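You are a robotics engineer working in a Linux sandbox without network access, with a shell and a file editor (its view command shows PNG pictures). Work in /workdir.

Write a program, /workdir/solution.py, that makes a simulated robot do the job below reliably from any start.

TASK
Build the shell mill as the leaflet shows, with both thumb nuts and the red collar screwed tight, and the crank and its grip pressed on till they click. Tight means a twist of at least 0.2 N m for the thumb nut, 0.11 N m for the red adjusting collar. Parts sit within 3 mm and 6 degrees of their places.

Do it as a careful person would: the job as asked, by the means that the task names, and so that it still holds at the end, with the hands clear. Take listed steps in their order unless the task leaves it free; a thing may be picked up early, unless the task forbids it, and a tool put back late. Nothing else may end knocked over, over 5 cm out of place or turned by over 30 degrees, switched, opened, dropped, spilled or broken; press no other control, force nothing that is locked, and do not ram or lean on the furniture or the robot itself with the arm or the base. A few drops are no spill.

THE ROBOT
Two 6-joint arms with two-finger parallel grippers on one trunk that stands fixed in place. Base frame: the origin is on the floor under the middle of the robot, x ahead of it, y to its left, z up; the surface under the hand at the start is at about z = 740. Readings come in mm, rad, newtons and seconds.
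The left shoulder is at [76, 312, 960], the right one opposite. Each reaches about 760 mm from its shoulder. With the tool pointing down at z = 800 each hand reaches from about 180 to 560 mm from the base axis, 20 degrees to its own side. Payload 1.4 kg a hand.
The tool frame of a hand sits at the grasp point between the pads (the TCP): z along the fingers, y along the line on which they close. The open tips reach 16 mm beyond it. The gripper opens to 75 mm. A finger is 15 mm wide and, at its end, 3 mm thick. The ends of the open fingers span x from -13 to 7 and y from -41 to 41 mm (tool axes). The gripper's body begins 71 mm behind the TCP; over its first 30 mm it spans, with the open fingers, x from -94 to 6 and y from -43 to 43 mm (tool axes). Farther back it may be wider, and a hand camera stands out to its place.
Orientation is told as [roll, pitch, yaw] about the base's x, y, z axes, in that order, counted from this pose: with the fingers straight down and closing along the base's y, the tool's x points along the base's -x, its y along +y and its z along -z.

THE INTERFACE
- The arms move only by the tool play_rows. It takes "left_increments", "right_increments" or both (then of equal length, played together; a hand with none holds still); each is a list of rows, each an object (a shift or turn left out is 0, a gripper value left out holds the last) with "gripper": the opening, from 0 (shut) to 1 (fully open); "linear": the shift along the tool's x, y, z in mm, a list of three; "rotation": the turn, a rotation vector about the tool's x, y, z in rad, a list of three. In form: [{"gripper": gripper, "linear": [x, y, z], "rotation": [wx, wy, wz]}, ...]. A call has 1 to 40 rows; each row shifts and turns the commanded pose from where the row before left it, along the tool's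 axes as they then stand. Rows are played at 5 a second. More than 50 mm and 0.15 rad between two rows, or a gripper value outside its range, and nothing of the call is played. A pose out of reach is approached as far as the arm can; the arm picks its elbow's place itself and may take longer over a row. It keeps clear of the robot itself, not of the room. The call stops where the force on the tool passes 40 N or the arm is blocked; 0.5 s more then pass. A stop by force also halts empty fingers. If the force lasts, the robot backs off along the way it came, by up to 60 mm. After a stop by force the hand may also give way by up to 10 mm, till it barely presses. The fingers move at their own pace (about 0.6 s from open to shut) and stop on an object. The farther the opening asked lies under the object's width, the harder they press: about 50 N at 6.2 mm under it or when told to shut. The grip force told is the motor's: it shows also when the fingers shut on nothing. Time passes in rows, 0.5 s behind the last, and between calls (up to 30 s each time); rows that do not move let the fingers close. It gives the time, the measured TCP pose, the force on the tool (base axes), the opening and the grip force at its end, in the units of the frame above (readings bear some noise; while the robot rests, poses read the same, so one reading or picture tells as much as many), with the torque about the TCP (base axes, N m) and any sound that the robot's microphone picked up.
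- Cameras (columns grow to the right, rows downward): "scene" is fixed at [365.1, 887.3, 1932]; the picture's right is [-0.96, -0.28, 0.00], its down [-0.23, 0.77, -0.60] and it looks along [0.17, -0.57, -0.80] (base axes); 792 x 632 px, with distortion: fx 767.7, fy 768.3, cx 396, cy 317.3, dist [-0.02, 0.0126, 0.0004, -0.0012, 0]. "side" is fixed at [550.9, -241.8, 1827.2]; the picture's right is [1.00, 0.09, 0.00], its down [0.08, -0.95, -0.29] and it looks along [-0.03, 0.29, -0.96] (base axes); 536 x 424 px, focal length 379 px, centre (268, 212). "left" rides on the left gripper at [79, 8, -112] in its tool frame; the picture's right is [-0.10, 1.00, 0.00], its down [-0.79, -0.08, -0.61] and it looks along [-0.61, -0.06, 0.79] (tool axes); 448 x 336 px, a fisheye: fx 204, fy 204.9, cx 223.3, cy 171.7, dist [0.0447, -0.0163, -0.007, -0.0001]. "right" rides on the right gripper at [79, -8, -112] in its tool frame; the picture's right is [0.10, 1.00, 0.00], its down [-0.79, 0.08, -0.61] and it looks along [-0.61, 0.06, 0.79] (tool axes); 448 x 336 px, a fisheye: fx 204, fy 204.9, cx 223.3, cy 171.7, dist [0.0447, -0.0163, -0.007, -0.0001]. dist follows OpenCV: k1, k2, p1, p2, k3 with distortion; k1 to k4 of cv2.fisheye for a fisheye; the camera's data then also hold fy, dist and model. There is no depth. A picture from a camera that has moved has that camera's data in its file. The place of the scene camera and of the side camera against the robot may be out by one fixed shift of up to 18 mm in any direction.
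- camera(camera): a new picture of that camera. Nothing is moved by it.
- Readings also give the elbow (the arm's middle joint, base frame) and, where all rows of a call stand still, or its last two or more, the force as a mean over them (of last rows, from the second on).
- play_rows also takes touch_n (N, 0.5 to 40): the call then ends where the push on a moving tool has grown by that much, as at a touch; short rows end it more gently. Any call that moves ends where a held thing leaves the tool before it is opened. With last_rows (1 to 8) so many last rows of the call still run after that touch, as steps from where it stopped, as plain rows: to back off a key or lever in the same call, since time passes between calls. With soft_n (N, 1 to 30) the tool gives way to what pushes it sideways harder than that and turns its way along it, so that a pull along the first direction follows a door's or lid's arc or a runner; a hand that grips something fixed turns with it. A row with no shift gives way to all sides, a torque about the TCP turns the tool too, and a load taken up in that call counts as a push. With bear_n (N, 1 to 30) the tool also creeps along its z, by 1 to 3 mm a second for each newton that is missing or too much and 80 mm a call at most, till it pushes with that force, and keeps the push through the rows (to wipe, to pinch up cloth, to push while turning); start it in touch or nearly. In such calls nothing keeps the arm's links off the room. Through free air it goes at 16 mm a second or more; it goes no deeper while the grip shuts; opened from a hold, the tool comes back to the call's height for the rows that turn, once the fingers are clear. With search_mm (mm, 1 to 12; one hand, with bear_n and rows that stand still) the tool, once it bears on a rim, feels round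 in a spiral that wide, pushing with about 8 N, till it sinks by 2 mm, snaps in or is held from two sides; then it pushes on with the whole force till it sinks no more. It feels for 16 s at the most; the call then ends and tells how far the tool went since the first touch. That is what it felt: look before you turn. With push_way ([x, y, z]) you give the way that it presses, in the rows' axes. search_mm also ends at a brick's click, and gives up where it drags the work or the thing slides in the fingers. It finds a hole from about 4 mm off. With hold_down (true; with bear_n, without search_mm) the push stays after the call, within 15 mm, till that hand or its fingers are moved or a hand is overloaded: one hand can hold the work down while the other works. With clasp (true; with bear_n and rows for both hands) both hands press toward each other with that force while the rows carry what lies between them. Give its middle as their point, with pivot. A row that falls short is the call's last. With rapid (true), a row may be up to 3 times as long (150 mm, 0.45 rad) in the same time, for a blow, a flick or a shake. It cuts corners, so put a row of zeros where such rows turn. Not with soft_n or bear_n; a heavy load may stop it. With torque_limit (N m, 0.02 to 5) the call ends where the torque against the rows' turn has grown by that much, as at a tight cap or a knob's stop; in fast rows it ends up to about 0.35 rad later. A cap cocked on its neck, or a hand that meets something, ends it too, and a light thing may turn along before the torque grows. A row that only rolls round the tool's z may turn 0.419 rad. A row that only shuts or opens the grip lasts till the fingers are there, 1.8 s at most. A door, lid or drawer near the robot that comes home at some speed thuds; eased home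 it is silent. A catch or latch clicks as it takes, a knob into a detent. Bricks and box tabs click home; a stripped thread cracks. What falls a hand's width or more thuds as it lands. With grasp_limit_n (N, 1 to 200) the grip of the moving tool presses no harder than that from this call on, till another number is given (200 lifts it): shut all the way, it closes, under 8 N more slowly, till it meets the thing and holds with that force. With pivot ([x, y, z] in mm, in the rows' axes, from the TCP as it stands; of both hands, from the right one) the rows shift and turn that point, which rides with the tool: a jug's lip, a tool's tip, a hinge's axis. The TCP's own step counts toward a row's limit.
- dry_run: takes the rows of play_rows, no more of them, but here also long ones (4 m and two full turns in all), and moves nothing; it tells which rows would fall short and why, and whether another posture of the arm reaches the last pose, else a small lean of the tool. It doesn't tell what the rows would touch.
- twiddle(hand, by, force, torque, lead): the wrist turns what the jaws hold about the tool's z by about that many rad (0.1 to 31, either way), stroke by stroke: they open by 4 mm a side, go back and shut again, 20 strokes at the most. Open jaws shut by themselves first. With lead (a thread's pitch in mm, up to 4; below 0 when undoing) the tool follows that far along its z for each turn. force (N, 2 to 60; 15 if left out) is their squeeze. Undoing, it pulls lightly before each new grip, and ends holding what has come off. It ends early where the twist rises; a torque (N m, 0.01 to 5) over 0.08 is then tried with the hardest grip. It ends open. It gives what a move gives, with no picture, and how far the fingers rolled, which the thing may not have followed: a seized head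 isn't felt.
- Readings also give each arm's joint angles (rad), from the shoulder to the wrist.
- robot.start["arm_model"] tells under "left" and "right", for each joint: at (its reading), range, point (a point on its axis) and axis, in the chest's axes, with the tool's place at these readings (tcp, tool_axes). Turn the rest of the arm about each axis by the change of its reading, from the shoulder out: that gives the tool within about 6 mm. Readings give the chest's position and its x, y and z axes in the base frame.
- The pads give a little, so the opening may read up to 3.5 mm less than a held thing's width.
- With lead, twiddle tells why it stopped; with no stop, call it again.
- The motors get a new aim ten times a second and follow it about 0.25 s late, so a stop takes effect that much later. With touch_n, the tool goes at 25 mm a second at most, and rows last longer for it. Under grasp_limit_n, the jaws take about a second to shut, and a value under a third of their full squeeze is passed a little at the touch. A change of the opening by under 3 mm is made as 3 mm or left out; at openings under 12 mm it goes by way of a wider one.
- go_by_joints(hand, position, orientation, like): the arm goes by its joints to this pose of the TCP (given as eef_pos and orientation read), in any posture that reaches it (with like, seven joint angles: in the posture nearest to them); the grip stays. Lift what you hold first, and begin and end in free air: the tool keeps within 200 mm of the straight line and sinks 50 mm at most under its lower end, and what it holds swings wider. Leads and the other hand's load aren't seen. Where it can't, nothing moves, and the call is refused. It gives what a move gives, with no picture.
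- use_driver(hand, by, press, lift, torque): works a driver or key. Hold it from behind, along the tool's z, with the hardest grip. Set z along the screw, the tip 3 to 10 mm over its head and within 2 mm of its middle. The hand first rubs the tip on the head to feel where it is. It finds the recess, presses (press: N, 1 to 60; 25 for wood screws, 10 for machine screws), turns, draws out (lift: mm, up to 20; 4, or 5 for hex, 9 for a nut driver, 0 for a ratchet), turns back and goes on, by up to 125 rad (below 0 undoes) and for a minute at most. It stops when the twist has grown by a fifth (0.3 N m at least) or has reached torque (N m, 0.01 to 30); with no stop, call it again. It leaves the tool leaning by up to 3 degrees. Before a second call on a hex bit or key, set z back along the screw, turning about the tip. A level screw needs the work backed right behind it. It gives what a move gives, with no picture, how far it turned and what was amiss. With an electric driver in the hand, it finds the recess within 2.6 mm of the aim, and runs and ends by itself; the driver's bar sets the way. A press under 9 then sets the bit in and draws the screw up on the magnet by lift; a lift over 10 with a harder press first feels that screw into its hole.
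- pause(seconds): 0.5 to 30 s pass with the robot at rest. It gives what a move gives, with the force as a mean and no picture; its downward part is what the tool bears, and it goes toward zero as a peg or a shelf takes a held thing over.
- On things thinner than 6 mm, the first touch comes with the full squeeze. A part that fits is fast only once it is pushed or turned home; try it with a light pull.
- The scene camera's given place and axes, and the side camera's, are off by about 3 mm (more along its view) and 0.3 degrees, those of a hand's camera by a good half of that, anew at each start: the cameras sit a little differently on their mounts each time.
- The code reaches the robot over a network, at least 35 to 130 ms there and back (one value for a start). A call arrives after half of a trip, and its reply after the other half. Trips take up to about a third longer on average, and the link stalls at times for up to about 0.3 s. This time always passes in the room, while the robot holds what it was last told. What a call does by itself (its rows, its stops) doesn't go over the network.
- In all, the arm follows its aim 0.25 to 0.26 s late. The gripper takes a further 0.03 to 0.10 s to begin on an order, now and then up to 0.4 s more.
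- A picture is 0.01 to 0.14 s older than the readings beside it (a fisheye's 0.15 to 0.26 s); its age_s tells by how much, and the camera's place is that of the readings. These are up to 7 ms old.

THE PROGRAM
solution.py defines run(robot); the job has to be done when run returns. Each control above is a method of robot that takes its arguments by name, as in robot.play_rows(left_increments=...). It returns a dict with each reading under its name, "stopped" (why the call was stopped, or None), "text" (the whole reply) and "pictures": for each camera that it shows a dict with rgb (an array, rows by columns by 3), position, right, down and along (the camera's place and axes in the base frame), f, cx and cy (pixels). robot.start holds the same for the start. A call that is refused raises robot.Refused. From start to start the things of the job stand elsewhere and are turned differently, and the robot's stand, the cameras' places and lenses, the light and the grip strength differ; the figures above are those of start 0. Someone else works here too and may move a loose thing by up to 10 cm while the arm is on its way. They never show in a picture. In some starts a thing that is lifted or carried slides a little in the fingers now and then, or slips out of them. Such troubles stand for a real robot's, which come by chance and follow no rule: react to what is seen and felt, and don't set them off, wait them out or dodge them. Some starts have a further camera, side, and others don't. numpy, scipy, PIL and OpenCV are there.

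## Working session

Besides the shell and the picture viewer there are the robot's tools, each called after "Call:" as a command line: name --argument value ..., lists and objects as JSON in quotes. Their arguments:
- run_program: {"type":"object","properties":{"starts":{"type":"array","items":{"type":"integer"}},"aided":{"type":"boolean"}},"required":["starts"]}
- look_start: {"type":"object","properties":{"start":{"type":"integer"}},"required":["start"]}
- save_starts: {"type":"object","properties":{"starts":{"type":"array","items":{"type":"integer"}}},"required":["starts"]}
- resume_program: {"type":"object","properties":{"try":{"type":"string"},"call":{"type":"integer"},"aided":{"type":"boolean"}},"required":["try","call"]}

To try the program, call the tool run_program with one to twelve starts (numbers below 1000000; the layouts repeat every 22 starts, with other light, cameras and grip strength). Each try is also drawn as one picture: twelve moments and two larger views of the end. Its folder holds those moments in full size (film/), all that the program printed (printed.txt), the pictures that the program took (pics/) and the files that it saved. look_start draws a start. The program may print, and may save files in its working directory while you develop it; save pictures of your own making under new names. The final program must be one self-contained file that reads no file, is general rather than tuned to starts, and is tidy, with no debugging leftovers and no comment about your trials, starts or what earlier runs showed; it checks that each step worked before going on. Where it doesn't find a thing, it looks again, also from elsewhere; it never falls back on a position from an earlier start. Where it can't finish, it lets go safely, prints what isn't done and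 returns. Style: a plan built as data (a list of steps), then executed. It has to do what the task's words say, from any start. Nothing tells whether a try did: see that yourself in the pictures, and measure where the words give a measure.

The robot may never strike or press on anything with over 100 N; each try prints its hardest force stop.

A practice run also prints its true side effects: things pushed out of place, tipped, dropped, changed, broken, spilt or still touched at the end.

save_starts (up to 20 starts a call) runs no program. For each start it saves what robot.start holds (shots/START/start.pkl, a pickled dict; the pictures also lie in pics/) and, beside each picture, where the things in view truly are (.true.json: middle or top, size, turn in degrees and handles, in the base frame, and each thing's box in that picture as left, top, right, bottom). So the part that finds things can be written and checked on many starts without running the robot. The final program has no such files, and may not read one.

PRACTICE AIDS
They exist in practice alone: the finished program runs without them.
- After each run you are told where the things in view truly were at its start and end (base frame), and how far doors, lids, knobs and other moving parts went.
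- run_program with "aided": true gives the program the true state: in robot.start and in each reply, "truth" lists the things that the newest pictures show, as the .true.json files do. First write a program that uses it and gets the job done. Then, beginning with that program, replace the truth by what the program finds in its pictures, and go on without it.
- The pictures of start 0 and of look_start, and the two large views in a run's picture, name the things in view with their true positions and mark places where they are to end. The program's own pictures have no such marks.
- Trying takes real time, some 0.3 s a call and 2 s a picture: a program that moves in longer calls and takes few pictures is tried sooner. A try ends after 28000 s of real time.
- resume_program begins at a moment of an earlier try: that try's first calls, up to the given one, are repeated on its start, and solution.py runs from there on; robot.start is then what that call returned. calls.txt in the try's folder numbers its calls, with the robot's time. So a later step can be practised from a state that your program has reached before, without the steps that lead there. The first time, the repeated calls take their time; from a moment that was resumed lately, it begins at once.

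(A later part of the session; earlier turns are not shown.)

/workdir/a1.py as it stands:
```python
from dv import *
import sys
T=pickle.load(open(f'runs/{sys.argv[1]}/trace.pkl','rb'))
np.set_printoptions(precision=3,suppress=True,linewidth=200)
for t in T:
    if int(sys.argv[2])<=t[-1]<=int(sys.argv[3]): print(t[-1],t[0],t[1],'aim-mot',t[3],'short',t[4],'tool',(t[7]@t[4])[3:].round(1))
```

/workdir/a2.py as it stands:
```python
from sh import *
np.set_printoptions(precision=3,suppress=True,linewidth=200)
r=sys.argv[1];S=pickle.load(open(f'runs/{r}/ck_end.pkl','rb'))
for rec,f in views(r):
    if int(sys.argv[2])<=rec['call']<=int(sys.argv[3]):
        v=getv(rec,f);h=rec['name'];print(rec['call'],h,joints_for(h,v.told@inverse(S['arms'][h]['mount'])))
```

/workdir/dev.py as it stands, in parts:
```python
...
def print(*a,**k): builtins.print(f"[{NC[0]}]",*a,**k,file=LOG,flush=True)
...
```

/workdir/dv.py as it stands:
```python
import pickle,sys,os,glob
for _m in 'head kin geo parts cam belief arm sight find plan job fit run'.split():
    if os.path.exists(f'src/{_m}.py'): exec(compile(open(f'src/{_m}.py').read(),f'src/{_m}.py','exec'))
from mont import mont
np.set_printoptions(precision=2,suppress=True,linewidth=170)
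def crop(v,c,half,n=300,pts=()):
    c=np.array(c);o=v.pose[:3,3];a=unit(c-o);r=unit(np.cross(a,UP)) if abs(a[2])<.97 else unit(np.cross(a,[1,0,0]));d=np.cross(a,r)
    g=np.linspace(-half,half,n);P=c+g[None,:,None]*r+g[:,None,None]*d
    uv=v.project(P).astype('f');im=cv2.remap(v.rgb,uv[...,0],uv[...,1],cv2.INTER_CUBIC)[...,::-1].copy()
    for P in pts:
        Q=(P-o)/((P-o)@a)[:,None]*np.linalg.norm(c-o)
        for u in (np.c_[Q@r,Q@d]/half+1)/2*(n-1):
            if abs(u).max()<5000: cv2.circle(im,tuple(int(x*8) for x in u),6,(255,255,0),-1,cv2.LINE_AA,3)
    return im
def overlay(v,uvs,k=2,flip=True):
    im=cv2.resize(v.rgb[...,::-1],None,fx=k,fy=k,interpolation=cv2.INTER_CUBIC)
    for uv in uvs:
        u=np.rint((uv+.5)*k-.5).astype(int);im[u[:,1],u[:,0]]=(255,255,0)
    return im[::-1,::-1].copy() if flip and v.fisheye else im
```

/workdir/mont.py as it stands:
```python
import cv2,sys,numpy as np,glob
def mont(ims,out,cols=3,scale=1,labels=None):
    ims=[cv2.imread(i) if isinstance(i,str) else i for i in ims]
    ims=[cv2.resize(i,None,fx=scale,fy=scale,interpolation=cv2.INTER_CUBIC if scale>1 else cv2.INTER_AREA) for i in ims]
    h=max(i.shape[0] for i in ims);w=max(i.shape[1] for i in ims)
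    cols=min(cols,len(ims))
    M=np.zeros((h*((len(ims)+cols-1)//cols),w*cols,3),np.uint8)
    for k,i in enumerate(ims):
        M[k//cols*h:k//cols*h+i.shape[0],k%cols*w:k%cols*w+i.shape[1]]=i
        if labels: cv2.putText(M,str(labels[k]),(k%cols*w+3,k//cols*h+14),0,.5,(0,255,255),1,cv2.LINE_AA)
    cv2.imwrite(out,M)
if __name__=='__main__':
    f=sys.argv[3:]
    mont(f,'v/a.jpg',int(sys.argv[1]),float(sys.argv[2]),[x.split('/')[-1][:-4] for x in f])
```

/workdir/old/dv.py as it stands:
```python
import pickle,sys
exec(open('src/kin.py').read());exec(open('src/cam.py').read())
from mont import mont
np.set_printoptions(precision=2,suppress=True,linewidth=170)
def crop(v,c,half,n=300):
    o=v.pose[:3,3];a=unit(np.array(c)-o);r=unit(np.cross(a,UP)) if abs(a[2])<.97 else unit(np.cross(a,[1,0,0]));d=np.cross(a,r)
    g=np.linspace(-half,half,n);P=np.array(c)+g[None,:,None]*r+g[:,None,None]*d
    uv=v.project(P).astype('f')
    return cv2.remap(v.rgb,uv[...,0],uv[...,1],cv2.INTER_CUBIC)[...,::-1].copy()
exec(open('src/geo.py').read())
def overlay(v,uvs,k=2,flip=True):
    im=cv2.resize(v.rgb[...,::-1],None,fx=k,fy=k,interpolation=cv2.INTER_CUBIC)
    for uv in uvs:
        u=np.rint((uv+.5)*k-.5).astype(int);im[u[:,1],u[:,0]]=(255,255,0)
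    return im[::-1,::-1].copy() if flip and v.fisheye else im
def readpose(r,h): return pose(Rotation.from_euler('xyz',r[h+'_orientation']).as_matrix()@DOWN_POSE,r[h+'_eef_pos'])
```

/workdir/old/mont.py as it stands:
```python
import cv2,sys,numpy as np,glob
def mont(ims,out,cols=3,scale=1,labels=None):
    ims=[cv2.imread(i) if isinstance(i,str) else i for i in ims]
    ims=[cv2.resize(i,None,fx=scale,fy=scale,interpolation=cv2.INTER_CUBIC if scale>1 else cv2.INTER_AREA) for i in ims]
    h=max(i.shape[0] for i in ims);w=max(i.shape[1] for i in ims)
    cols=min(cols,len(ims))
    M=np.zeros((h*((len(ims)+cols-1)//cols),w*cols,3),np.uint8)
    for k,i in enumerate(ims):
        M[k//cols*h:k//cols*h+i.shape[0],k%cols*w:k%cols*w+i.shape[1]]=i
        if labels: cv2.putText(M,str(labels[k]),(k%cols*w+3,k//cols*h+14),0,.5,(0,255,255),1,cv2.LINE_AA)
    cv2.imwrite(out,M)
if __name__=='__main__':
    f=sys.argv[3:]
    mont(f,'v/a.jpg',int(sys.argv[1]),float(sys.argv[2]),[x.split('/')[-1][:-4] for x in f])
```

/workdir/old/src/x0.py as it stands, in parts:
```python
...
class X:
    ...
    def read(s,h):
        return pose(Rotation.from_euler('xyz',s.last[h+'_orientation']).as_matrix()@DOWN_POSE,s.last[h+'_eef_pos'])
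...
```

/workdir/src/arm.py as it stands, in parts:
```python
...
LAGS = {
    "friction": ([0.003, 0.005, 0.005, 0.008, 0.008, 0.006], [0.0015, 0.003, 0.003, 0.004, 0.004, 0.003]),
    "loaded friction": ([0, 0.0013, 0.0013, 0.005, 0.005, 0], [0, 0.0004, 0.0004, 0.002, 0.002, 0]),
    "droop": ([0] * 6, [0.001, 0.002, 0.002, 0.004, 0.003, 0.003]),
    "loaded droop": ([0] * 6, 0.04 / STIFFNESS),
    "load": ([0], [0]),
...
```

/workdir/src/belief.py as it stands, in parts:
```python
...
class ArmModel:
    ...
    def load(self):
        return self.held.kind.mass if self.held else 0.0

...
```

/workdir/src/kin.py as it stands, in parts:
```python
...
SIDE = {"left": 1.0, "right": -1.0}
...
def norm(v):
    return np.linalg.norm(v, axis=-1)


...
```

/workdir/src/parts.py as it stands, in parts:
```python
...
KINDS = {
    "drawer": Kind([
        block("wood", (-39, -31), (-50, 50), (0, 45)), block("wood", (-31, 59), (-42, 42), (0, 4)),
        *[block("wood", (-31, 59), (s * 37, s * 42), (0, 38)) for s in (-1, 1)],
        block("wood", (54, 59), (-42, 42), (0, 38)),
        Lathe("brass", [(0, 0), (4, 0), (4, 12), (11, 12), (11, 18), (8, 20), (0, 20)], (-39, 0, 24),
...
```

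```bash
cd /workdir && cat > a3.py <<'E'
from dv import *
import sys
np.set_printoptions(precision=3,suppress=True,linewidth=200)
for d in sorted(glob.glob(f'runs/{sys.argv[1]}*')):
  T=pickle.load(open(f'{d}/trace.pkl','rb'));L=open(d+'/log.txt').read().splitlines();print(d,len(T))
  ck=[(int(l.split(']')[0][1:]),l.split()[2]) for l in L if 'CHECKPOINT' in l and ' f' not in l]
  for t in T:
    e=t[7]@t[4]
    if norm(e[3:])>5.5 or norm(e[:3])>0.03: print(' ',t[-1],[c for n,c in ck if n<=t[-1]][-1:],t[0],t[1],'rows',t[-2],'rot',e[:3],'pos',e[3:].round(1))
E
python3 a3.py 028
```

```text
runs/028_start0 348
  6 [] left None rows 9 rot [-0.007 -0.017  0.   ] pos [2.  0.7 6.1]
  44 [] left None rows 7 rot [ 0.001  0.012 -0.002] pos [ 2.1  0.9 -6.8]
  70 ['0'] right None rows 5 rot [-0.009  0.02   0.001] pos [-4.9 -2.4 -5.5]
  80 ['0'] left None rows 14 rot [ 0.006  0.016 -0.004] pos [-4.8 -0.5 -4.4]
  102 ['0'] left None rows 5 rot [ 0.016  0.04  -0.013] pos [ -7.7   4.  -12.1]
  152 ['2'] left None rows 14 rot [0.011 0.027 0.002] pos [ -4.9   2.  -10.6]
  250 ['5'] left None rows 4 rot [ 0.013  0.008 -0.   ] pos [-1.   3.1 -5.6]
  295 ['6'] left housing rows 5 rot [ 0.003 -0.061  0.002] pos [11.6  0.8 19.1]
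  297 ['6'] left housing rows 24 rot [-0.017 -0.046  0.003] pos [ 6.3 -3.1 13.5]
  305 ['6'] left housing rows 3 rot [-0.007 -0.02   0.003] pos [ 3.1 -1.9  4.5]
  341 ['7'] left None rows 27 rot [0.008 0.008 0.002] pos [ 3.8  3.2 -3.7]
  349 ['7'] left ring rows 4 rot [-0.03 -0.02  0.  ] pos [ 3.7 -6.5 12.4]
  380 ['8'] right hopper rows 23 rot [-0.007  0.018 -0.006] pos [-2.5 -1.6 -5.1]
  401 ['9'] left None rows 12 rot [-0.001  0.019  0.003] pos [-5.9 -0.6 -4.7]
  442 ['10'] left bridge rows 4 rot [ 0.006 -0.013  0.002] pos [1.2 1.6 5.8]
  468 ['11'] left None rows 16 rot [ 0.002  0.034 -0.001] pos [-8.7  1.2 -8.7]
  747 ['14'] left None rows 12 rot [-0.051 -0.139  0.048] pos [27.1  0.1 17.7]
  752 ['14'] left None rows 11 rot [ 0.029 -0.017  0.041] pos [ 8.2 17.  -3.2]
  757 ['14'] left None rows 11 rot [ 0.055 -0.054  0.102] pos [21.6 36.3 -9.7]
  789 ['15'] left collar rows 10 rot [0.006 0.011 0.002] pos [ 0.   0.5 -6.1]
runs/028_start1 205
  340 ['6'] left housing rows 5 rot [ 0.011 -0.048  0.   ] pos [10.2  3.2 14.4]
  342 ['6'] left housing rows 21 rot [-0.013 -0.03   0.006] pos [ 5.8 -1.8 10.1]
  346 ['6'] left housing rows 7 rot [-0.009 -0.02  -0.001] pos [ 3.6 -1.   5.4]
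  350 ['6'] left housing rows 4 rot [-0.012 -0.021  0.002] pos [ 3.4 -1.6  4.3]
  391 ['7'] left ring rows 5 rot [-0.041 -0.023  0.001] pos [ 5.5 -7.8 12.8]
  427 ['8'] right hopper rows 20 rot [-0.007  0.009  0.001] pos [-1.2 -0.7 -5.6]
runs/028_start12 257
  49 [] right None rows 6 rot [-0.008  0.025 -0.001] pos [-4.9  0.  -9.2]
  281 ['4'] right None rows 7 rot [ 0.003  0.011 -0.001] pos [-1.4  0.7 -6.1]
  368 ['4'] right None rows 7 rot [-0.004  0.015 -0.   ] pos [-1.5 -0.7 -5.6]
  448 ['4'] right None rows 9 rot [0. 0. 0.] pos [-3.8  0.5  5.2]
  533 ['4'] right None rows 7 rot [ 0.005 -0.014 -0.001] pos [ 1.5 -0.4  6.3]
runs/028_start4 389
  69 ['0'] left foot rows 5 rot [-0.008 -0.01  -0.   ] pos [ 2.  -2.2  4.9]
  91 ['0'] left None rows 13 rot [-0.008 -0.019 -0.002] pos [ 5.8 -1.8  5. ]
  317 ['6'] left housing rows 5 rot [ 0.001 -0.056  0.002] pos [10.2  1.2 16.2]
  319 ['6'] left housing rows 24 rot [-0.017 -0.042  0.006] pos [ 6.5 -2.  12.8]
  324 ['6'] left housing rows 7 rot [-0.012 -0.022  0.001] pos [ 4.2 -1.2  6.3]
  328 ['6'] left housing rows 4 rot [-0.007 -0.015  0.   ] pos [ 2.6 -1.9  5.9]
  373 ['7'] left ring rows 5 rot [-0.036 -0.023  0.001] pos [ 3.5 -6.9 13.6]
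  416 ['8'] right hopper rows 20 rot [-0.002  0.016  0.003] pos [-1.8  1.5 -6.9]
  487 ['10'] left bridge rows 5 rot [ 0.002 -0.019  0.002] pos [4.3 0.3 5.6]
  941 ['16'] left None rows 15 rot [-0.002 -0.002  0.007] pos [ 7. -3. 23.]
runs/028_start5 378
  164 ['2'] left spindle rows 6 rot [-0.008 -0.015  0.002] pos [ 2.2 -0.2  6. ]
  323 ['6'] left housing rows 4 rot [-0.005 -0.032  0.001] pos [ 6.6 -1.1 11.8]
  325 ['6'] left housing rows 14 rot [-0.007 -0.02  -0.002] pos [5.  1.3 5.3]
  327 ['6'] left housing rows 4 rot [-0.007 -0.022  0.002] pos [ 5.6 -1.1  4.5]
  342 ['6'] right housing rows 4 rot [ 0.05  -0.033  0.003] pos [ 5.  12.3 17.2]
  344 ['6'] right housing rows 21 rot [ 0.022 -0.04  -0.004] pos [ 6.2  1.9 15. ]
  348 ['6'] right housing rows 5 rot [ 0.004 -0.023  0.001] pos [4.  0.5 7. ]
  352 ['6'] right housing rows 4 rot [ 0.015 -0.024 -0.004] pos [3.8 0.  5.9]
  356 ['6'] right housing rows 4 rot [ 0.013 -0.021 -0.002] pos [3.6 1.4 5.6]
  360 ['6'] right housing rows 4 rot [ 0.013 -0.018  0.005] pos [2.9 1.7 7.1]
  389 ['7'] right ring rows 7 rot [-0.005 -0.019  0.002] pos [ 3.7 -2.2  3.5]
  391 ['7'] right ring rows 28 rot [ 0.011 -0.028 -0.001] pos [3.9 0.6 8.5]
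  441 ['8'] right hopper rows 20 rot [-0.     0.008  0.004] pos [-1.2  0.3 -6.3]
  462 ['9'] right None rows 4 rot [-0.019  0.009 -0.001] pos [-3.5 -4.3 -5.4]
  494 ['10'] left bridge rows 5 rot [-0.004 -0.019 -0.002] pos [ 5.1 -1.   4.3]
  923 ['16'] right None rows 4 rot [ 0.027 -0.051 -0.004] pos [ 5.3  4.  15.2]
runs/028_start7 144
  173 ['1'] left foot rows 2 rot [0.01  0.01  0.001] pos [-3.2  1.9 -5.9]
  329 ['6'] left housing rows 5 rot [ 0.004 -0.017  0.001] pos [3.7 0.8 5.8]
  331 ['6'] left housing rows 32 rot [-0.031 -0.042  0.01 ] pos [ 5.9 -2.5 17.6]
  336 ['6'] left housing rows 7 rot [-0.039 -0.039  0.009] pos [ 8.9 -4.5  4.8]
  340 ['6'] left housing rows 3 rot [-0.009 -0.013  0.006] pos [ 2.7 -0.   5.8]
  344 ['6'] left housing rows 4 rot [-0.015 -0.018  0.005] pos [ 3.4 -1.5  5.2]
  348 ['6'] left housing rows 4 rot [-0.018 -0.017  0.004] pos [ 2.5 -1.8  4.9]
```

```bash
cd /workdir && cat > a4.py <<'E'
from dv import *
import sys
np.set_printoptions(precision=2,suppress=True,linewidth=200)
M={}
for d in sorted(glob.glob(f'runs/{sys.argv[1]}*')):
  T=pickle.load(open(f'{d}/trace.pkl','rb'))
  for h in SIDE:
    U=[t for t in T if t[0]==h];names=sorted({t[1] for t in U if t[1]})
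    A=[];b=[]
    for t in U:
        e=t[7]@t[4]
        if not t[1] and norm(e[3:])>10: continue
        L=np.zeros((6,len(names)))
        if t[1]: L[:,names.index(t[1])]=t[2][:,-1]
        W=np.diag([1/.01]*3+[1/2.]*3)@t[7]
        A.append(W@np.hstack([t[2][:,:-1],L]));b.append(W@t[3])
    A=np.vstack(A);b=np.concatenate(b)
    mu,sd=(np.concatenate(c).astype(float) for c in zip(*LAGS.values()));mu=np.r_[mu[:-1],np.zeros(len(names))];sd=np.r_[sd[:-1]*3+1e-6,np.ones(len(names))]
    x=mu+sd*np.linalg.solve((A*sd).T@(A*sd)+np.eye(len(sd)),(A*sd).T@(b-A@mu))
    for n,m in zip(names,x[24:]): M.setdefault(n.split()[-1],[]).append(m)
for n,m in M.items(): print(n,KINDS[n].mass,np.array(m),np.median(m).round(3))
E
python3 a4.py 028; sed -n '/^\[455\]/,/^\[516\]/p' runs/028_start1/log.txt | grep -v track | cut -c1-200
```

```text
bridge 0.08 [0.14 0.16 0.17 0.16] 0.161
brush 0.02 [0.01 0.02 0.01] 0.015
collar 0.02 [-0.    0.03  0.03] 0.026
cone 0.1 [0.13 0.12 0.14 0.12 0.13 0.12] 0.126
foot 0.02 [0.04 0.06 0.04 0.04 0.04 0.04 0.03 0.02] 0.04
guard 0.01 [0.   0.01 0.03 0.01] 0.007
housing 0.05 [0.24 0.24 0.24 0.3  0.24 0.22] 0.242
nut 0.03 [0.04 0.05 0.03 0.04 0.04 0.04 0.05] 0.044
ring 0.1 [0.24 0.26 0.25 0.27] 0.259
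spindle 0.04 [0.08 0.07 0.06 0.07 0.07 0.06] 0.068
top 0.01 [0.01 0.01 0.02] 0.009
worm 0.02 [0.05 0.05 0.05 0.05 0.06 0.06 0.05] 0.048
crank 0.07 [0.08 0.11 0.11] 0.107
drawer 0.09 [0.12 0.08 0.11 0.08 0.1  0.12] 0.106
grip 0.01 [0.01 0.01 0.02] 0.015
hopper 0.1 [0.09 0.08 0.1  0.07] 0.084
sweeper 0.005 [0.   0.01 0.01 0.01 0.  ] 0.008
[455]   guide 0.28 [ -0.37  -1.08 207.29]
[458]   guide 0.23 [ -0.28  -1.   207.29]
[458]   gate miss [ 0.62 -1.43  5.53] [-0.44 -0.27 -0.29]
[462]   guide 0.29 [  0.15  -0.29 207.31]
[462]   gate miss [ 0.96 -0.89  6.25] [-0.06 -0.09 -0.17]
[466]   guide 0.29 [  0.54  -0.17 207.32]
[466]   gate miss [ 0.36 -0.65  4.26] [-0.13 -0.1  -0.12]
[467]   sink [-0.38  0.36  0.51] [0.07 0.1  0.04]
[471]   sink [ 1.11 -0.37  0.28] [-0.07 -0.38 -0.04]
[471]   lowered [  1.11  -0.37 143.78] short 0.0
[474]   seated [  0.04   0.02 144.45] [-0.09 -0.4   1.04] 0.53
[475] CHECKPOINT 10 t 733.5 cpu 52
[477] STOPPED stopped in row 5 (left hand): the held thing left the tool; the commanded pose is now the measured one
[477] Setback: stopped in row 5 (left hand): the held thing left the tool; the commanded pose is now the measured one
[477]    at perform lower bring fetch confirm close_ups view travel arrive follow play play
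[477] CHECKPOINT f477 t 736.5 cpu 52
[480]   confirm bridge 0.71
[480]   route bridge cost 2.9 n 1 checked 2
[480]   move left (0, 0, 18.5) from [-206.  359.   10.] h-9 p50 to [  0.   0. 160.] h-0 p50 short 0.0 cpu 0.4
[483]   hover 0.64
[485]   hover 0.68
[486]   grasp miss [-0.37 -0.09  0.96]
[487]   gap 24.0 24 56.6
[493]   guide 0.42 [  1.14   0.02 207.32]
[496]   guide 0.46 [  2.52   0.18 207.33]
[496]   gate miss [-0.85  0.22  3.96] [ 0.15 -0.15 -0.14]
[497]   sink [-0.23  0.03 -0.47] [ 0.13  0.27 -0.04]
[500]   gate miss [0.95 0.8  2.93] [ 0.11  0.24 -0.05]
[504]   gate miss [-0.05  0.48  5.54] [ 0.   -0.11 -0.09]
[505]   sink [0.16 0.08 1.44] [-0.08 -0.21 -0.07]
[507]   sink [0.1  0.2  1.48] [-0.15 -0.27 -0.07]
[507]   lowered [  0.1    0.2  161.48] short 0.0
[510]   seated [  0.42   0.16 160.3 ] [-0.18 -0.84 -0.28] 0.55
[511] CHECKPOINT 11 t 785.2 cpu 54
[514]   confirm top 0.72
[514] Setback: no grasp brings the top to its place
[514]    at perform lower bring fetch fm first_move
[514] CHECKPOINT f514 t 791.1 cpu 56
[517]   confirm top 0.68
[517] Setback: no grasp brings the top to its place
[517]    at perform lower bring fetch fm first_move
[517] CHECKPOINT f517 t 802.0 cpu 57
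[520]   confirm top 0.76
[520] Setback: no grasp brings the top to its place
[520]    at perform lower bring fetch fm first_move
[520] CHECKPOINT f520 t 812.4 cpu 59
[523]   confirm top 0.7
[523] Setback: no grasp brings the top to its place
[523]    at perform lower bring fetch fm first_move
[523] CHECKPOINT f523 t 822.1 cpu 61
[526]   confirm top 0.67
[526] Setback: no grasp brings the top to its place
[526]    at perform lower bring fetch fm first_move
[526] CHECKPOINT f526 t 831.6 cpu 62
[526] GAVE UP top
[527] CHECKPOINT end t 836.4 cpu 62
```

```bash
cd /workdir && sed -n '/CHECKPOINT 5 /,/CHECKPOINT 7 /p' runs/028_start5/log.txt | grep -vE "hover" | cut -c1-160; sed -n '/CHECKPOINT 8 /,/CHECKPOINT 9 /p' runs/028_start5/log.txt | grep -vE "hover" | cut -c1-160| head -30
```

```text
[247] CHECKPOINT 5 t 421.0 cpu 42
[250]   confirm worm 0.33
[250]   route worm cost 4.5 n 1 checked 2
[250]   move left (0, 0, 11) from [-202. -238.   12.] h-42 p55 to [  0.   0. 118.] h-20 p55 short 0.0 cpu 0.6
[257]   grasp miss [-0.6   0.44  0.32]
[258]   gap 21.4 23 55.9
[260]   track 0.66 slid 0.2 0.1
[261] STOPPED stopped in row 5 (left hand): the held thing left the tool; the commanded pose is now the measured one
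[262] Setback: the worm has slipped out of the jaws
[262]    at perform lower bring carry travel arrive follow play play
[262] CHECKPOINT f262 t 448.0 cpu 43
[268] found worm:0.59
[270]   confirm worm 0.46
[270]   route worm cost 2.6 n 1 checked 2
[270]   move right (0, 0, 11) from [-140. -209.   12.] h-73 p45 to [  0.   0. 118.] h10 p45 short 0.0 cpu 0.6
[276]   grasp miss [-0.77 -0.29  0.33]
[277]   gap 22.4 23 55.6
[279]   track 0.34 slid 0.1 0.3
[284]   track 0.40 slid 0.7 0.4
[284]   guide 0.48 [  0.54   0.37 207.24]
[287]   track 0.40 slid 0.1 0.5
[287]   guide 0.49 [  0.68   0.13 207.41]
[287]   gate miss [-0.27 -0.41  3.23] [-0.03 -0.09  0.36]
[288]   sink [ 0.14 -0.39 -0.37] [-0.04  0.12 -0.14]
[294]   sink [0.85 0.23 0.14] [ 0.07 -0.14 -0.01]
[294]   lowered [  0.85   0.23 118.14] short 0.0
[297]   seated [  0.06  -0.11 114.73] [-0.68  0.18  0.  ] 0.36
[297] Setback: the worm doesn't sit in its place
[297]    at perform lower leave check_seat
[297] CHECKPOINT f297 t 504.3 cpu 45
[299] Setback: the right arm finds no clear way
[299]    at recover free_hands park travel
[299] CHECKPOINT f299 t 510.1 cpu 45
[312]   on mill [0.6  0.58 0.33 0.28 0.28 0.25 0.25 0.21 0.18 0.18 0.11 0.07 0.06 0.07 0.07 0.09 0.08 0.05 0.06 0.07 0.07 0.1  0.12 0.04 0.09 0.13 0.14 0.07 0.0
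[312]   found [ -0.24   0.89 119.48] [ 0.24 -0.52 -0.05] True
[312] CHECKPOINT 6 t 539.1 cpu 46
[315]   confirm housing 0.7
[315]   route housing cost 10.2 n 2 checked 19
[315]   move left (0, 0, 21) from [ 35. 261.  16.] h-30 p20 to [-151.  193.    0.] h-0 p20 short 0.0 cpu 5.8
[321]   grasp miss [-0.15 -0.31 -0.09]
[322]   gap 59.1 60 55.7
[324]   track 0.50 slid 0.8 0.9
[326]   track 0.47 slid 0.3 0.3
[333]   confirm housing 0.66
[333]   route housing cost 6.3 n 1 checked 2
[333]   move right (0, 0, 21) from [-153.  193.   16.] h30 p60 to [ 0.  0. 68.] h0 p60 short 6.0 cpu 0.8
[340]   grasp miss [0.4  0.74 0.78]
[341]   gap 59.4 60 56.1
[343]   track 0.57 slid 1.4 2.0
[343]   track 0.62 slid 1.3 0.3 WIDE
[347]   track 0.06 slid 0.0 0.0
[347]   track 0.48 slid 2.7 2.3 WIDE
[350]   track 0.44 slid 0.7 0.2
[350]   gate miss [-5.84 -1.24 -1.12] [-0.34  1.04 -0.06]
[354]   track 0.43 slid 0.4 0.3
[354]   gate miss [-4.62 -2.6  -0.38] [-1.01  1.33 -0.19]
[358]   track 0.45 slid 0.2 0.2
[358]   gate miss [-4.88 -2.49 -0.34] [-0.87  1.17 -0.15]
[362]   track 0.42 slid 0.1 0.1
[362]   gate miss [-3.44 -2.51 -0.85] [-0.76  0.94 -0.33]
[366]   track 0.49 slid 0.2 0.4
[366]   gate miss [-1.18 -0.93  5.75] [ 0.02 -0.28 -0.24]
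[367]   sink [-0.69 -0.11 -4.11] [-0.05  0.18 -0.  ]
[374]   sink [-0.16 -0.4  -1.08] [-0.11  0.18 -0.05]
[374]   lowered [-0.16 -0.4  72.92] short 6.0
[377]   seated [ 0.58 -0.29 68.37] [-0.33 -0.09 -0.42] 0.51
[378] CHECKPOINT 7 t 635.9 cpu 55
[403] CHECKPOINT 8 t 686.2 cpu 57
[406]   confirm hopper 0.53
[406]   route hopper cost 5.2 n 1 checked 2
[406]   move right (0, 58.0, 32) from [  75. -390.   20.] h-68 p60 to [  0.   0. 120.] h80 p60 short 0.0 cpu 0.1
[412]   grasp miss [ 1.31 -0.32  0.11]
[413]   gap 19.8 21 56.1
[415]   track 0.49 slid 0.9 0.8
[416] STOPPED stopped in row 8 (right hand): the held thing left the tool; the commanded pose is now the measured one
[417] Setback: the hopper has slipped out of the jaws
[417]    at perform lower bring carry travel arrive follow play play
[417] CHECKPOINT f417 t 706.6 cpu 58
[423] found hopper:0.53
[426]   confirm hopper 0.57
[426]   route hopper cost 5.4 n 1 checked 2
[426]   move right (0, -58.0, 32) from [  49. -289.   20.] h-60 p55 to [  0.  -0. 120.] h80 p55 short 0.0 cpu 0.1
[432]   grasp miss [3.12 0.97 2.59]
[433]   grasp miss [-0.04  0.27  0.23]
[434]   gap 19.8 21 55.9
[436]   track 0.70 slid 1.0 1.1
[440]   track 0.60 slid 0.8 0.1
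[443]   track 0.60 slid 0.3 0.1
[443]   gate miss [ 0.76 -0.21 11.91] [ 0.13 -0.49 -0.32]
[445]   sink [1.06 0.06 0.27] [ 0.05 -0.24 -0.09]
[448]   sink [1.39 0.   0.57] [ 0.1  -0.52 -0.06]
[448]   lowered [  1.39  -0.01 120.57] short 0.0
[451]   seated [  0.7    0.24 120.  ] [ 0.06 -0.06 -0.07] 0.48
[452] CHECKPOINT 9 t 770.7 cpu 60
```

```bash
cd /workdir && grep -H "TEXT.*out of reach" runs/*/log.txt | cut -c1-260; ls runs | tr '\n' ' '; ls runs/*/ck_0.pkl; cat dv.py | head -20; cat ed.py; cat src/find.py
```

```text
runs/024_start0/log.txt:[61] TEXT left hand out of reach, approached as far as the arm can: row 2 (row 2: joint 4 at its end (1 is at the shoulder); short by 16.0 mm and 0.0 rad) {'stopped': None, 't': 95.0, 'stops so far': 5}
runs/026_start0/log.txt:[1192] TEXT right hand out of reach, approached as far as the arm can: row 1 (row 1: the arm can't take that pose from this posture; short by 0.0 mm and 0.07 rad)
runs/027_start0/log.txt:[77] TEXT right hand out of reach, approached as far as the arm can: row 1 (row 1: the arm can't take that pose from this posture; short by 0.0 mm and 0.07 rad)
runs/028_start4/log.txt:[938] TEXT left hand out of reach, approached as far as the arm can: row 1 (row 1: the arm can't take that pose from this posture; short by 0.0 mm and 0.087 rad)
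runs/028_start7/log.txt:[376] TEXT left hand out of reach, approached as far as the arm can: row 1 (row 1: the arm can't take that pose from this posture; short by 0.0 mm and 0.07 rad)
003_start4 004_start0 005_start0 006_start13 006_start5 006_start8 007_start0 008_start0 009_start0 010_start0 011_start0 012_start0 013_start1 013_start10 013_start11 013_start12 013_start16 013_start18 013_start2 013_start21 013_start3 013_start4 013_start7 013_start8 014_start0 015_start0 016_start0 017_start0 018_start0 019_start0 020_start0 021_start0 022_start0 023_start0 024_start0 025_start0 026_start0 027_start0 027_start1 027_start16 027_start2 027_start20 027_start3 028_start0 028_start1 028_start12 028_start4 028_start5 028_start7 runs/022_start0/ck_0.pkl
runs/027_start0/ck_0.pkl
runs/027_start1/ck_0.pkl
runs/027_start16/ck_0.pkl
runs/027_start2/ck_0.pkl
runs/027_start20/ck_0.pkl
runs/027_start3/ck_0.pkl
runs/028_start0/ck_0.pkl
runs/028_start1/ck_0.pkl
runs/028_start12/ck_0.pkl
runs/028_start4/ck_0.pkl
runs/028_start5/ck_0.pkl
runs/028_start7/ck_0.pkl
import pickle,sys,os,glob
for _m in 'head kin geo parts cam belief arm sight find plan job fit run'.split():
    if os.path.exists(f'src/{_m}.py'): exec(compile(open(f'src/{_m}.py').read(),f'src/{_m}.py','exec'))
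from mont import mont
np.set_printoptions(precision=2,suppress=True,linewidth=170)
def crop(v,c,half,n=300,pts=()):
    c=np.array(c);o=v.pose[:3,3];a=unit(c-o);r=unit(np.cross(a,UP)) if abs(a[2])<.97 else unit(np.cross(a,[1,0,0]));d=np.cross(a,r)
    g=np.linspace(-half,half,n);P=c+g[None,:,None]*r+g[:,None,None]*d
    uv=v.project(P).astype('f');im=cv2.remap(v.rgb,uv[...,0],uv[...,1],cv2.INTER_CUBIC)[...,::-1].copy()
    for P in pts:
        Q=(P-o)/((P-o)@a)[:,None]*np.linalg.norm(c-o)
        for u in (np.c_[Q@r,Q@d]/half+1)/2*(n-1):
            if abs(u).max()<5000: cv2.circle(im,tuple(int(x*8) for x in u),6,(255,255,0),-1,cv2.LINE_AA,3)
    return im
def overlay(v,uvs,k=2,flip=True):
    im=cv2.resize(v.rgb[...,::-1],None,fx=k,fy=k,interpolation=cv2.INTER_CUBIC)
    for uv in uvs:
        u=np.rint((uv+.5)*k-.5).astype(int);im[u[:,1],u[:,0]]=(255,255,0)
    return im[::-1,::-1].copy() if flip and v.fisheye else im
def sub(f,a,b):
    f=f'src/{f}.py';s=open(f).read();assert s.count(a)==1,(f,a,s.count(a));open(f,'w').write(s.replace(a,b))
def cut(f,a,b,new):
    f=f'src/{f}.py';s=open(f).read();i=s.index(a);j=s.index(b,i) if b else len(s);open(f,'w').write(s[:i]+new+s[j:])


# ---------------------------------------------------------------- finding loose parts

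# Mean and spread of log(red / green), log(blue / green) and log(green), counted from the board's colour.
PAINTS = {
    "board": ((0.0, 0.0, 0.0), (0.04, 0.045, 0.18)),
    "table": ((0.13, -0.13, -0.28), (0.05, 0.08, 0.18)),
    "wood": ((0.18, -0.2, -0.45), (0.09, 0.11, 0.45)),
    "steel": ((-0.05, 0.12, -0.4), (0.11, 0.18, 0.5)),
    "grey": ((-0.16, 0.31, -0.3), (0.07, 0.09, 0.35)),
    "white": ((-0.16, 0.28, 0.35), (0.08, 0.1, 0.3)),
    "brass": ((0.14, -0.72, -0.45), (0.12, 0.24, 0.5)),
    "yellow": ((-0.01, -0.5, 0.05), (0.06, 0.2, 0.3)),
    "orange": ((0.45, -0.36, -0.35), (0.12, 0.16, 0.4)),
    "red": ((0.8, 0.12, -0.8), (0.2, 0.12, 0.4)),
    "green": ((-0.68, -0.1, -0.7), (0.25, 0.09, 0.45)),
    "blue": ((-0.35, 0.65, -0.8), (0.15, 0.2, 0.4)),
}
PAINT = {name: index for index, name in enumerate(PAINTS)}
BENCH = np.array([[-276.0, -600.0], [260.0, 560.0]])
COMPASS = np.array([swung(swung(*np.eye(3)[:2], 2.39996 * k)[0], UP, math.asin(k / 60))[0] for k in np.arange(-59.5, 60)])
EDGE_SAMPLES, PAINT_SAMPLES = 44, 16


def lattice(low, high, step):
    """Points of a level grid, as an array of rows by columns by 3."""
    x, y = np.meshgrid(*(np.arange(a, b + 0.1, step) for a, b in zip(low, high)), indexing="ij")
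    return np.stack([x, y, 0 * x], -1)


def sample(image, uv, layer=()):
    rows, columns = image.shape[-2:]
    return image[(*layer, *(np.clip(uv[..., k] + 0.5, 0, end - 1).astype(np.int32) for k, end in ((1, rows), (0, columns))))]


@cache
def aspects(shape):
    """For each direction of the compass: points on edges, points a little along these, and painted points."""
    points, paints, count = [], [], np.arange(300)
    for direction in COMPASS:
        eye = shape.middle + 300 * direction
        edges, ways = shape.edges(eye, 1.5)
        disc = swung(*np.linalg.svd(direction[None])[2][1:], 2.39996 * count)[0] * np.sqrt(count / 300)[:, None]
        rays = unit(shape.middle + shape.radius * disc - eye)
        depth, solid = shape.cast(eye, rays)
        hits = np.flatnonzero(np.isfinite(depth))
        hits = hits[np.linspace(0, len(hits) - 1, PAINT_SAMPLES).astype(int)]
        pick = np.linspace(0, len(edges) - 1, EDGE_SAMPLES).astype(int)
        points.append(np.vstack([edges[pick], edges[pick] + ways[pick], eye + rays[hits] * depth[hits, None]]))
        paints.append([PAINT[shape.solids[index].paint] for index in solid[hits]])
    return np.array(points, np.float32), np.array(paints)


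@dataclass
class Offer:
    """A pose in which a shape may lie."""
    score: float
    shape: Shape
    place: np.ndarray
    doubts: dict

    def meets(self, other):
        return (self.shape.distance(apply(inverse(self.place) @ other.place, other.shape.skin)) < 3).mean() > 0.05


class Chart:
    """A view with the odds of each paint at each pixel, and the pixels that nothing known covers."""

    def __init__(self, world, view):
        self.view, eye = view, view.pose[:3, 3]
        pixels = lattice((0, 0), np.array(view.rgb.shape[:2]) - 1, 2)[..., 1::-1] + 0.5
        self.rays = view.rays(pixels) @ view.pose[:3, :3].T
        self.open = view.shows(pixels)
        for shape, place in view.hands + [(thing.shape, thing.pose) for thing in world.things]:
            self.cover(shape, place)
        shades = np.log(cv2.GaussianBlur(view.rgb.astype(np.float32), (0, 0), 0.7) + 12)
        uv = view.project(apply(world.mill.pose, lattice(*BOARD, 20).reshape(-1, 3)))
        uv = uv[sample(self.free, uv)]
        if len(uv):
            shades -= np.median(sample(shades.transpose(2, 0, 1), uv, [slice(None)]), 1)
        tints = shades @ np.array([[1, 0, 0], [-1, -1, 1], [0, 1, 0]], np.float32)
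        odds = np.array([np.exp(-0.5 * (((tints - np.float32(mean)) / np.float32(spread)) ** 2).sum(-1)) / math.prod(spread)
                         for mean, spread in PAINTS.values()])
        self.paints = (255 * odds / (odds + 0.5 * (odds[0] + odds[1]) + 4)).astype(np.uint8)
        angle, strength = view.edges
        strength = np.clip(strength / 20 - 0.3, 0, 1) * self.free
        total, *aligned = (cv2.GaussianBlur(strength * part, (0, 0), 5) for part in (1, np.cos(2 * angle), np.sin(2 * angle)))
        self.busy = total - 0.75 * np.hypot(*aligned)

    def cover(self, shape, place):
        eye = apply(inverse(place), self.view.pose[:3, 3])
        self.open[self.open] = np.isinf(shape.cast(eye, self.rays[self.open] @ place[:3, :3])[0])
        self.free = cv2.erode(self.open.repeat(2, 0).repeat(2, 1).astype(np.uint8), np.ones((5, 5))) > 0


class Finder:
    """Finds loose parts in several views by their paint and their edges."""

    def __init__(self, world, views):
        self.world, self.charts = world, [Chart(world, view) for view in views]
        self.grid = apply(world.mill.pose, lattice(*BENCH, 4))
        self.grid[..., 2] = world.floor(self.grid) + 12
        self.pixels = [view.project(self.grid) for view in views]
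        self.nearness = [(300 / norm(self.grid - view.pose[:3, 3])) ** 4 for view in views]
        pale = self.from_above([chart.paints[[PAINT["grey"], PAINT["white"]]].max(0) / 255 for chart in self.charts], 1e-3)
        pale = cv2.morphologyEx((pale > 0.5).astype(np.uint8), cv2.MORPH_CLOSE, np.ones((5, 9)))
        _, labels, stats, _ = cv2.connectedComponentsWithStats(cv2.morphologyEx(pale, cv2.MORPH_OPEN, np.ones((9, 19))))
        self.clutter = (labels > 0) & (stats[labels, cv2.CC_STAT_AREA] > 400)

    def leaflet(self):
        """Along the mill's y: how far behind the mill the table is free."""
        x, y = (np.arange(low, high + 0.1, 4) for low, high in BENCH.T)
        behind = np.where(self.clutter & (x[:, None] > BOARD[1, 0]) & (y > -300), x[:, None], x[-1]).min(0)
        return y, cv2.erode(behind[None], np.ones((1, 11)))[0] - 4

    def weights(self):
        return np.array([sample(chart.free, uv) for chart, uv in zip(self.charts, self.pixels)]) * self.nearness

    def from_above(self, images, caution=0.2):
        """One image for each chart, merged into a map of the bench."""
        weights = self.weights()
        return (weights * [sample(image, uv) for image, uv in zip(images, self.pixels)]).sum(0) / (weights.sum(0) + caution)

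    def spots(self, shape, count=3):
        """The places on the bench that look most like a shape, each with the charts that show it best."""
        painted = self.from_above([chart.paints[PAINT[shape.solids[0].paint]] / 255 for chart in self.charts])
        busy = self.from_above([chart.busy for chart in self.charts]) * (1 - cv2.dilate(self.clutter * 1.0, np.ones((13, 13))))
        heat = cv2.GaussianBlur((painted + 0.03) * busy, (0, 0), shape.radius / 10, borderType=cv2.BORDER_CONSTANT)
        for _ in range(count):
            spot = self.grid.reshape(-1, 3)[heat.argmax()]
            near = norm(self.grid - spot) < 0.7 * shape.radius + 16
            heat[near] = 0
            yield spot, [self.charts[index] for index in np.argsort(-self.weights()[:, near].sum(1))[:3]]

    def lay(self, shape, rest, numbers):
        """Poses on the bench for rows of x, y, yaw and a tilt that counts only across a step."""
        places = pose(yawed(numbers[:, 2]) @ rest, numbers[:, :3] * [1, 1, 0]) @ pose(position=-shape.middle)
        skin = shape.skin[::1 + len(shape.skin) // 70]
        points = apply(places, skin)
        heights = self.world.floor(points)
        slope = ((heights.mean(1, keepdims=True) - heights)[..., None] * points).mean(1).round(3) * [1, 1, 0]
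        downhill = np.sign(slope) * (abs(slope) == abs(slope).max(1, keepdims=True))
        rotations = turn(np.cross(UP, downhill) * numbers[:, 3:]) @ places[:, :3, :3]
        places = pose(rotations, numbers[:, :3] * [1, 1, 0]) @ pose(position=-shape.middle)
        points = apply(places, skin)
        return shifted(places, UP * (self.world.floor(points) - points[..., 2]).max(1, keepdims=True))

    @staticmethod
    def score(shape, places, charts, blur):
        """How well the charts back each of these poses."""
        (points, paints), sums, counts = aspects(shape), 0.0, 0.3
        for chart in charts:
            view = chart.view
            aspect = ((apply(inverse(places), [view.pose[:3, 3]])[:, 0] - shape.middle) @ COMPASS.T).argmax(1)
            local = (inverse(view.pose) @ places).astype(np.float32)
            uv = view.pixels(points[aspect] @ local[:, :3, :3].transpose(0, 2, 1) + local[:, None, :3, 3])
            edges, ahead, painted = np.split(uv, [EDGE_SAMPLES, 2 * EDGE_SAMPLES], 1)
            signs = (view.edge_score(edges, (ahead - edges)[..., ::-1] * [1, -1], blur),
                     sample(chart.paints, painted, [paints[aspect]]) / 255)
            free = sample(chart.free, edges), sample(chart.free, painted)
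            sums = sums + np.array([(sign * shown).mean(1) for sign, shown in zip(signs, free)])
            counts = counts + np.array([shown.mean(1) for shown in free])
        edges, paint = sums / counts
        return (edges + 0.02 * blur) * (paint + 0.5)

    def search(self, shape, rest, spot, charts, crowd):
        """The score and the pose of the best fit near a spot, for a shape that lies on one of its sides."""
        random = self.world.random
        numbers = random.normal([*spot[:2], 0, 0.2], [2 + 0.22 * shape.radius] * 2 + [9, 0.35],
                                (int(crowd * (2 + shape.radius / 8)), 4))
        for blur in (5.0, 2.5, 2.5, 2.5, 1.2, 1.2)[int(shape.radius < 25):]:
            places = self.lay(shape, rest, numbers)
            scores = self.score(shape, places, charts, blur)
            best = numbers[np.argsort(-scores)[:crowd // 5]]
            steps = random.normal(size=(crowd, 4)) * [1, 1, 2 / shape.radius, 2 / shape.radius] * blur * 0.6
            numbers = np.vstack([best, best[(random.random(crowd) ** 2 * len(best)).astype(int)] + steps])
        return scores.max(), places[scores.argmax()]

    def offer(self, shape, place, charts):
        outline = apply(place, shape.middle + (shape.skin - shape.middle) * (1 + 3 / shape.radius))
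        loose = np.ptp(self.world.floor(outline)) > 1 or abs(place[2, 2]) < 0.9
        doubts = dict(tilt=5.0, height=1.5) if loose else dict(tilt=0.3, height=0.2)
        place, support = refine([chart.view for chart in charts], shape, place, self.world.things,
                                spreads(yaw=6.0, level=3.0, **doubts))
        score = (self.score(shape, place[None], charts, 1.2)[0] + support) / 2
        return Offer(score * (0.95 + 0.05 * place[2, 2]), shape, place, doubts)

    def offers(self, kind, count):
        """The best fit of a kind at each of its likeliest spots."""
        tries = [(self.search(kind.shape, rest, spot, charts, 50), rest, spot, charts)
                 for spot, charts in self.spots(kind.shape, count) for rest in kind.rests]
        bar = 0.6 * max(score for (score, _), *_ in tries)
        for (score, place), rest, spot, charts in tries:
            if score > bar:
                yield self.offer(kind.shape, place, charts)
                yield self.offer(kind.shape, self.search(kind.shape, rest, spot, charts, 120)[1], charts)

    def share_out(self, bodies, count, least):
        """Gives each body a site of its own, so that together they fit best."""
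        offers = [offer for kind in dict.fromkeys(body.kind for body in bodies) for offer in self.offers(kind, count)]
        sites, best, scores = [], {}, np.zeros((len(bodies), len(offers) + len(bodies)))
        for offer in sorted(offers, key=lambda offer: -offer.score):
            site = next((index for index, first in enumerate(sites) if first.meets(offer)), len(sites))
            if site == len(sites):
                sites.append(offer)
            for row, body in enumerate(bodies):
                if body.shape is offer.shape:
                    scores[row, site] = best.setdefault((row, site), offer).score
        for row, site in zip(*linear_sum_assignment(-np.maximum(scores, 0.22))):
            body = bodies[row]
            body.score = scores[row, site]
            if body.score > least:
                body.put(best[row, site].place, level=1.5, yaw=120 / body.shape.radius, **best[row, site].doubts)
                for chart in self.charts:
                    chart.cover(body.shape, body.pose)

    def find(self, bodies):
        """Places the large parts first, and among these the clearest first, as each find hides false leads."""
        for radius, count, least in ((30, 4, 0.46), (0, 5, 0.46), (0, 5, 0.36), (0, 5, 0.22)):
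            self.share_out([body for body in bodies if not body.known and body.shape.radius > radius], count, least)
```

```bash
cd /workdir && grep -B14 -A8 "TEXT.*out of reach" runs/027_start0/log.txt | cut -c1-170; python3 a1.py 027_start0 70 84; grep -B8 -A3 "TEXT.*out of reach" runs/026_start0/log.txt | cut -c1-170; python3 a2.py 027_start0 70 84;  python3 a1.py 028_start4 925 950
```

```text
[58] tw 0 Kdq [-0.2  -0.05 -0.48 -0.09 -0.2  -0.08] tau [-0.19  1.25  1.3   0.77  0.21 -0.19] W [ 0.32 -0.09  0.09  1.1   1.    1.5 ] d [ 0.78 -0.99  0.39] [-0.2 -0.3 -0.
[59] miss [-0.54 -0.85 33.98]
[65] free Kdq [-0.33  1.41  0.45 -0.2  -0.1   0.  ] tau [-0.41  1.19  0.45  0.12  0.17 -0.05] W [-0.08  0.02 -0.03 -1.4   0.1   3.  ] d [-1.71 -0.03 -0.19] [-0.1  0.4  0.
[66] shut Kdq [-0.37  1.41  0.5  -0.18 -0.15  0.01] tau [ 0.13  0.51  1.09  0.43 -0.16  0.05] W [-0.24  0.18 -0.01  2.8   1.6   0.5 ] d [-0.78 -0.37 -0.  ] [-0.2  0.2 -0.
[67] tw 0.4 Kdq [-0.29  0.02 -0.28  0.    0.2   0.26] tau [ 0.16  0.75  0.93  0.49 -0.06  0.32] W [-0.09 -0.11  0.23  1.7   0.2   0.9 ] d [ 0.32 -0.3   0.08] [-0.  -0.1 -
[68] tw 0.8 Kdq [-0.7   0.43 -0.79  0.09  0.35  0.47] tau [-0.87  0.07  0.44  0.28  0.28  0.4 ] W [-0.12 -0.15  0.4   0.7   1.6  -0.5 ] d [ 0.42 -0.74  0.01] [-0.1  0.  -
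[69] tw 1.2 Kdq [-1.01  0.56 -0.71  0.07  0.57  0.57] tau [-1.39  0.33  0.27  0.19  0.38  0.49] W [-0.24 -0.28  0.43 -0.9   1.7   0.4 ] d [ 0.42 -1.39 -0.24] [ 0.2  0.5 -
[70] tw 1.6 Kdq [-1.24  0.62 -0.91  0.1   0.68  0.58] tau [-1.68  1.04 -0.3  -0.05  0.58  0.62] W [-0.16 -0.57  0.54 -4.7  -0.4   2.8 ] d [ 1.18 -2.42 -0.38] [ 0.2  1.  -
[71] tw 0 Kdq [ 0.06  0.6  -0.6   0.07 -0.16 -0.1 ] tau [ 0.01  0.64 -0.03 -0.1   0.14 -0.13] W [ 0.07  0.09 -0.03 -1.4  -0.9   2.  ] d [-0.13  0.58  0.26] [ 0.1 -0.  -0.
[72] F 20 Kdq [ 0.06  0.48  0.1   0.1  -0.01  0.01] tau [ 0.16  0.56  0.48  0.32  0.01 -0.  ] W [ 0.16 -0.12 -0.03  0.3  -0.1   0.7 ] d [-0.   -0.11  0.1 ] [-0.  -0.1  0.
[73] F 30 Kdq [ 0.1   0.75 -0.01  0.11 -0.01  0.05] tau [-0.23  0.84 -0.11 -0.06  0.2   0.06] W [ 0.07 -0.13  0.09 -2.4  -1.3   2.4 ] d [-0.   -0.11 -0.2 ] [-0. -0.  0.] 
[74] F 36 Kdq [ 0.24  0.25 -0.13  0.15  0.01  0.07] tau [0.1  0.56 0.27 0.19 0.01 0.05] W [ 0.09 -0.15  0.   -0.4  -0.5   1.  ] d [-0.14 -0.32 -0.1 ] [-0.1 -0.1  0.2] 21.
[75] STOPPED stopped in row 8 (right hand): the arm was blocked; the commanded pose is now the measured one
[76] F 42 Kdq [0. 0. 0. 0. 0. 0.] tau [ 0.18  1.13 -1.27 -0.67  0.25 -0.08] W [ 0.2  -0.15  0.03 -6.3  -4.8   4.7 ] d [-2.11 -0.49 -4.45] [ 0.  -0.2  0.4] 21.3 50.1
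[77] TEXT right hand out of reach, approached as far as the arm can: row 1 (row 1: the arm can't take that pose from this posture; short by 0.0 mm and 0.07 rad)
[77] **k)
                                            ~~~~~^^^^^^^^^^
  File "solution.py", line 891, in play
    raise Setback(halt)
<run_path>.Setback: right hand out of reach, approached as far as the arm can: row 1 (row 1: the arm can't take that pose from this posture; short by 0.0 mm and 0.07 rad)

[79] CHECKPOINT 0 t 130.3 cpu 20
[81]   confirm left nut 0.0
79 right None aim-mot [ 0.028  0.035 -0.126  0.075  0.023  0.039] short [ 0.033  0.044 -0.115  0.07   0.018  0.034] tool [11.   2.8 19. ]
80 left None aim-mot [ 0.002  0.015  0.004 -0.011  0.008  0.005] short [-0.001  0.002 -0.002  0.002 -0.     0.003] tool [ 0.2  0.1 -0.3]
82 left None aim-mot [-0.003 -0.021  0.009  0.01  -0.002 -0.008] short [ 0.    -0.011  0.002  0.001  0.004 -0.001] tool [0.  0.7 3.6]
84 left None aim-mot [ 0.006 -0.007 -0.004  0.008  0.007  0.009] short [ 0.003  0.005  0.007 -0.003 -0.002  0.007] tool [-2.  -0.6 -3.7]
  File "solution.py", line 2355, in play
    def play(a,*x,**k): flush(WW[0]);return _play(a,*x,**k)
                                            ~~~~~^^^^^^^^^^
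  File "solution.py", line 885, in play
    raise Setback(halt)
<run_path>.Setback: stopped in row 9 (right hand): the arm was blocked; the commanded pose is now the measured one

[1191] CHECKPOINT fail16 t 1743.1 cpu 10
[1192] TEXT right hand out of reach, approached as far as the arm can: row 1 (row 1: the arm can't take that pose from this posture; short by 0.0 mm and 0.07 rad)
[1192] Traceback (most recent call last):
  File "solution.py", line 2392, in run
    try: getattr(w,s.skill)(s)
81 left [ 0.609  0.841  1.405  0.71   1.491 -0.171]
83 left [ 0.541  0.507  1.444  1.088  1.333 -0.739]
926 left None aim-mot [ 0.008 -0.02   0.004 -0.009  0.002 -0.01 ] short [ 0.002  0.001 -0.002  0.002  0.003 -0.002] tool [-0.  -0.3  0.1]
932 right None aim-mot [ 0.003  0.012 -0.007 -0.018  0.006  0.005] short [-0.    -0.003  0.003 -0.001 -0.004 -0.003] tool [-0.6  0.3  0.4]
939 right None aim-mot [-0.005 -0.012  0.011  0.011 -0.01  -0.   ] short [ 0.    -0.002  0.     0.008 -0.001  0.003] tool [-1.7  1.3  0.1]
941 left None aim-mot [ 0.02   0.017 -0.113  0.102  0.019  0.032] short [ 0.022  0.03  -0.118  0.085  0.007  0.028] tool [ 7. -3. 23.]
943 left None aim-mot [ 0.011  0.017 -0.015  0.008 -0.009 -0.009] short [ 0.003  0.002 -0.001  0.017 -0.004 -0.001] tool [-4.1 -0.3 -2.1]
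945 left None aim-mot [ 0.    -0.018  0.007 -0.012  0.015  0.008] short [ 0.001  0.001  0.001 -0.002  0.004  0.002] tool [ 0.2 -0.2 -0.6]
948 left None aim-mot [-0.003 -0.009  0.005  0.015  0.008 -0.003] short [-0.002  0.004 -0.001 -0.003 -0.004  0.005] tool [ 1.2  0.2 -0.5]
949 right None aim-mot [ 0.004  0.015 -0.002 -0.003  0.013  0.008] short [ 0.001 -0.001  0.007  0.012  0.003 -0.   ] tool [-2.9 -1.9 -3.5]
```

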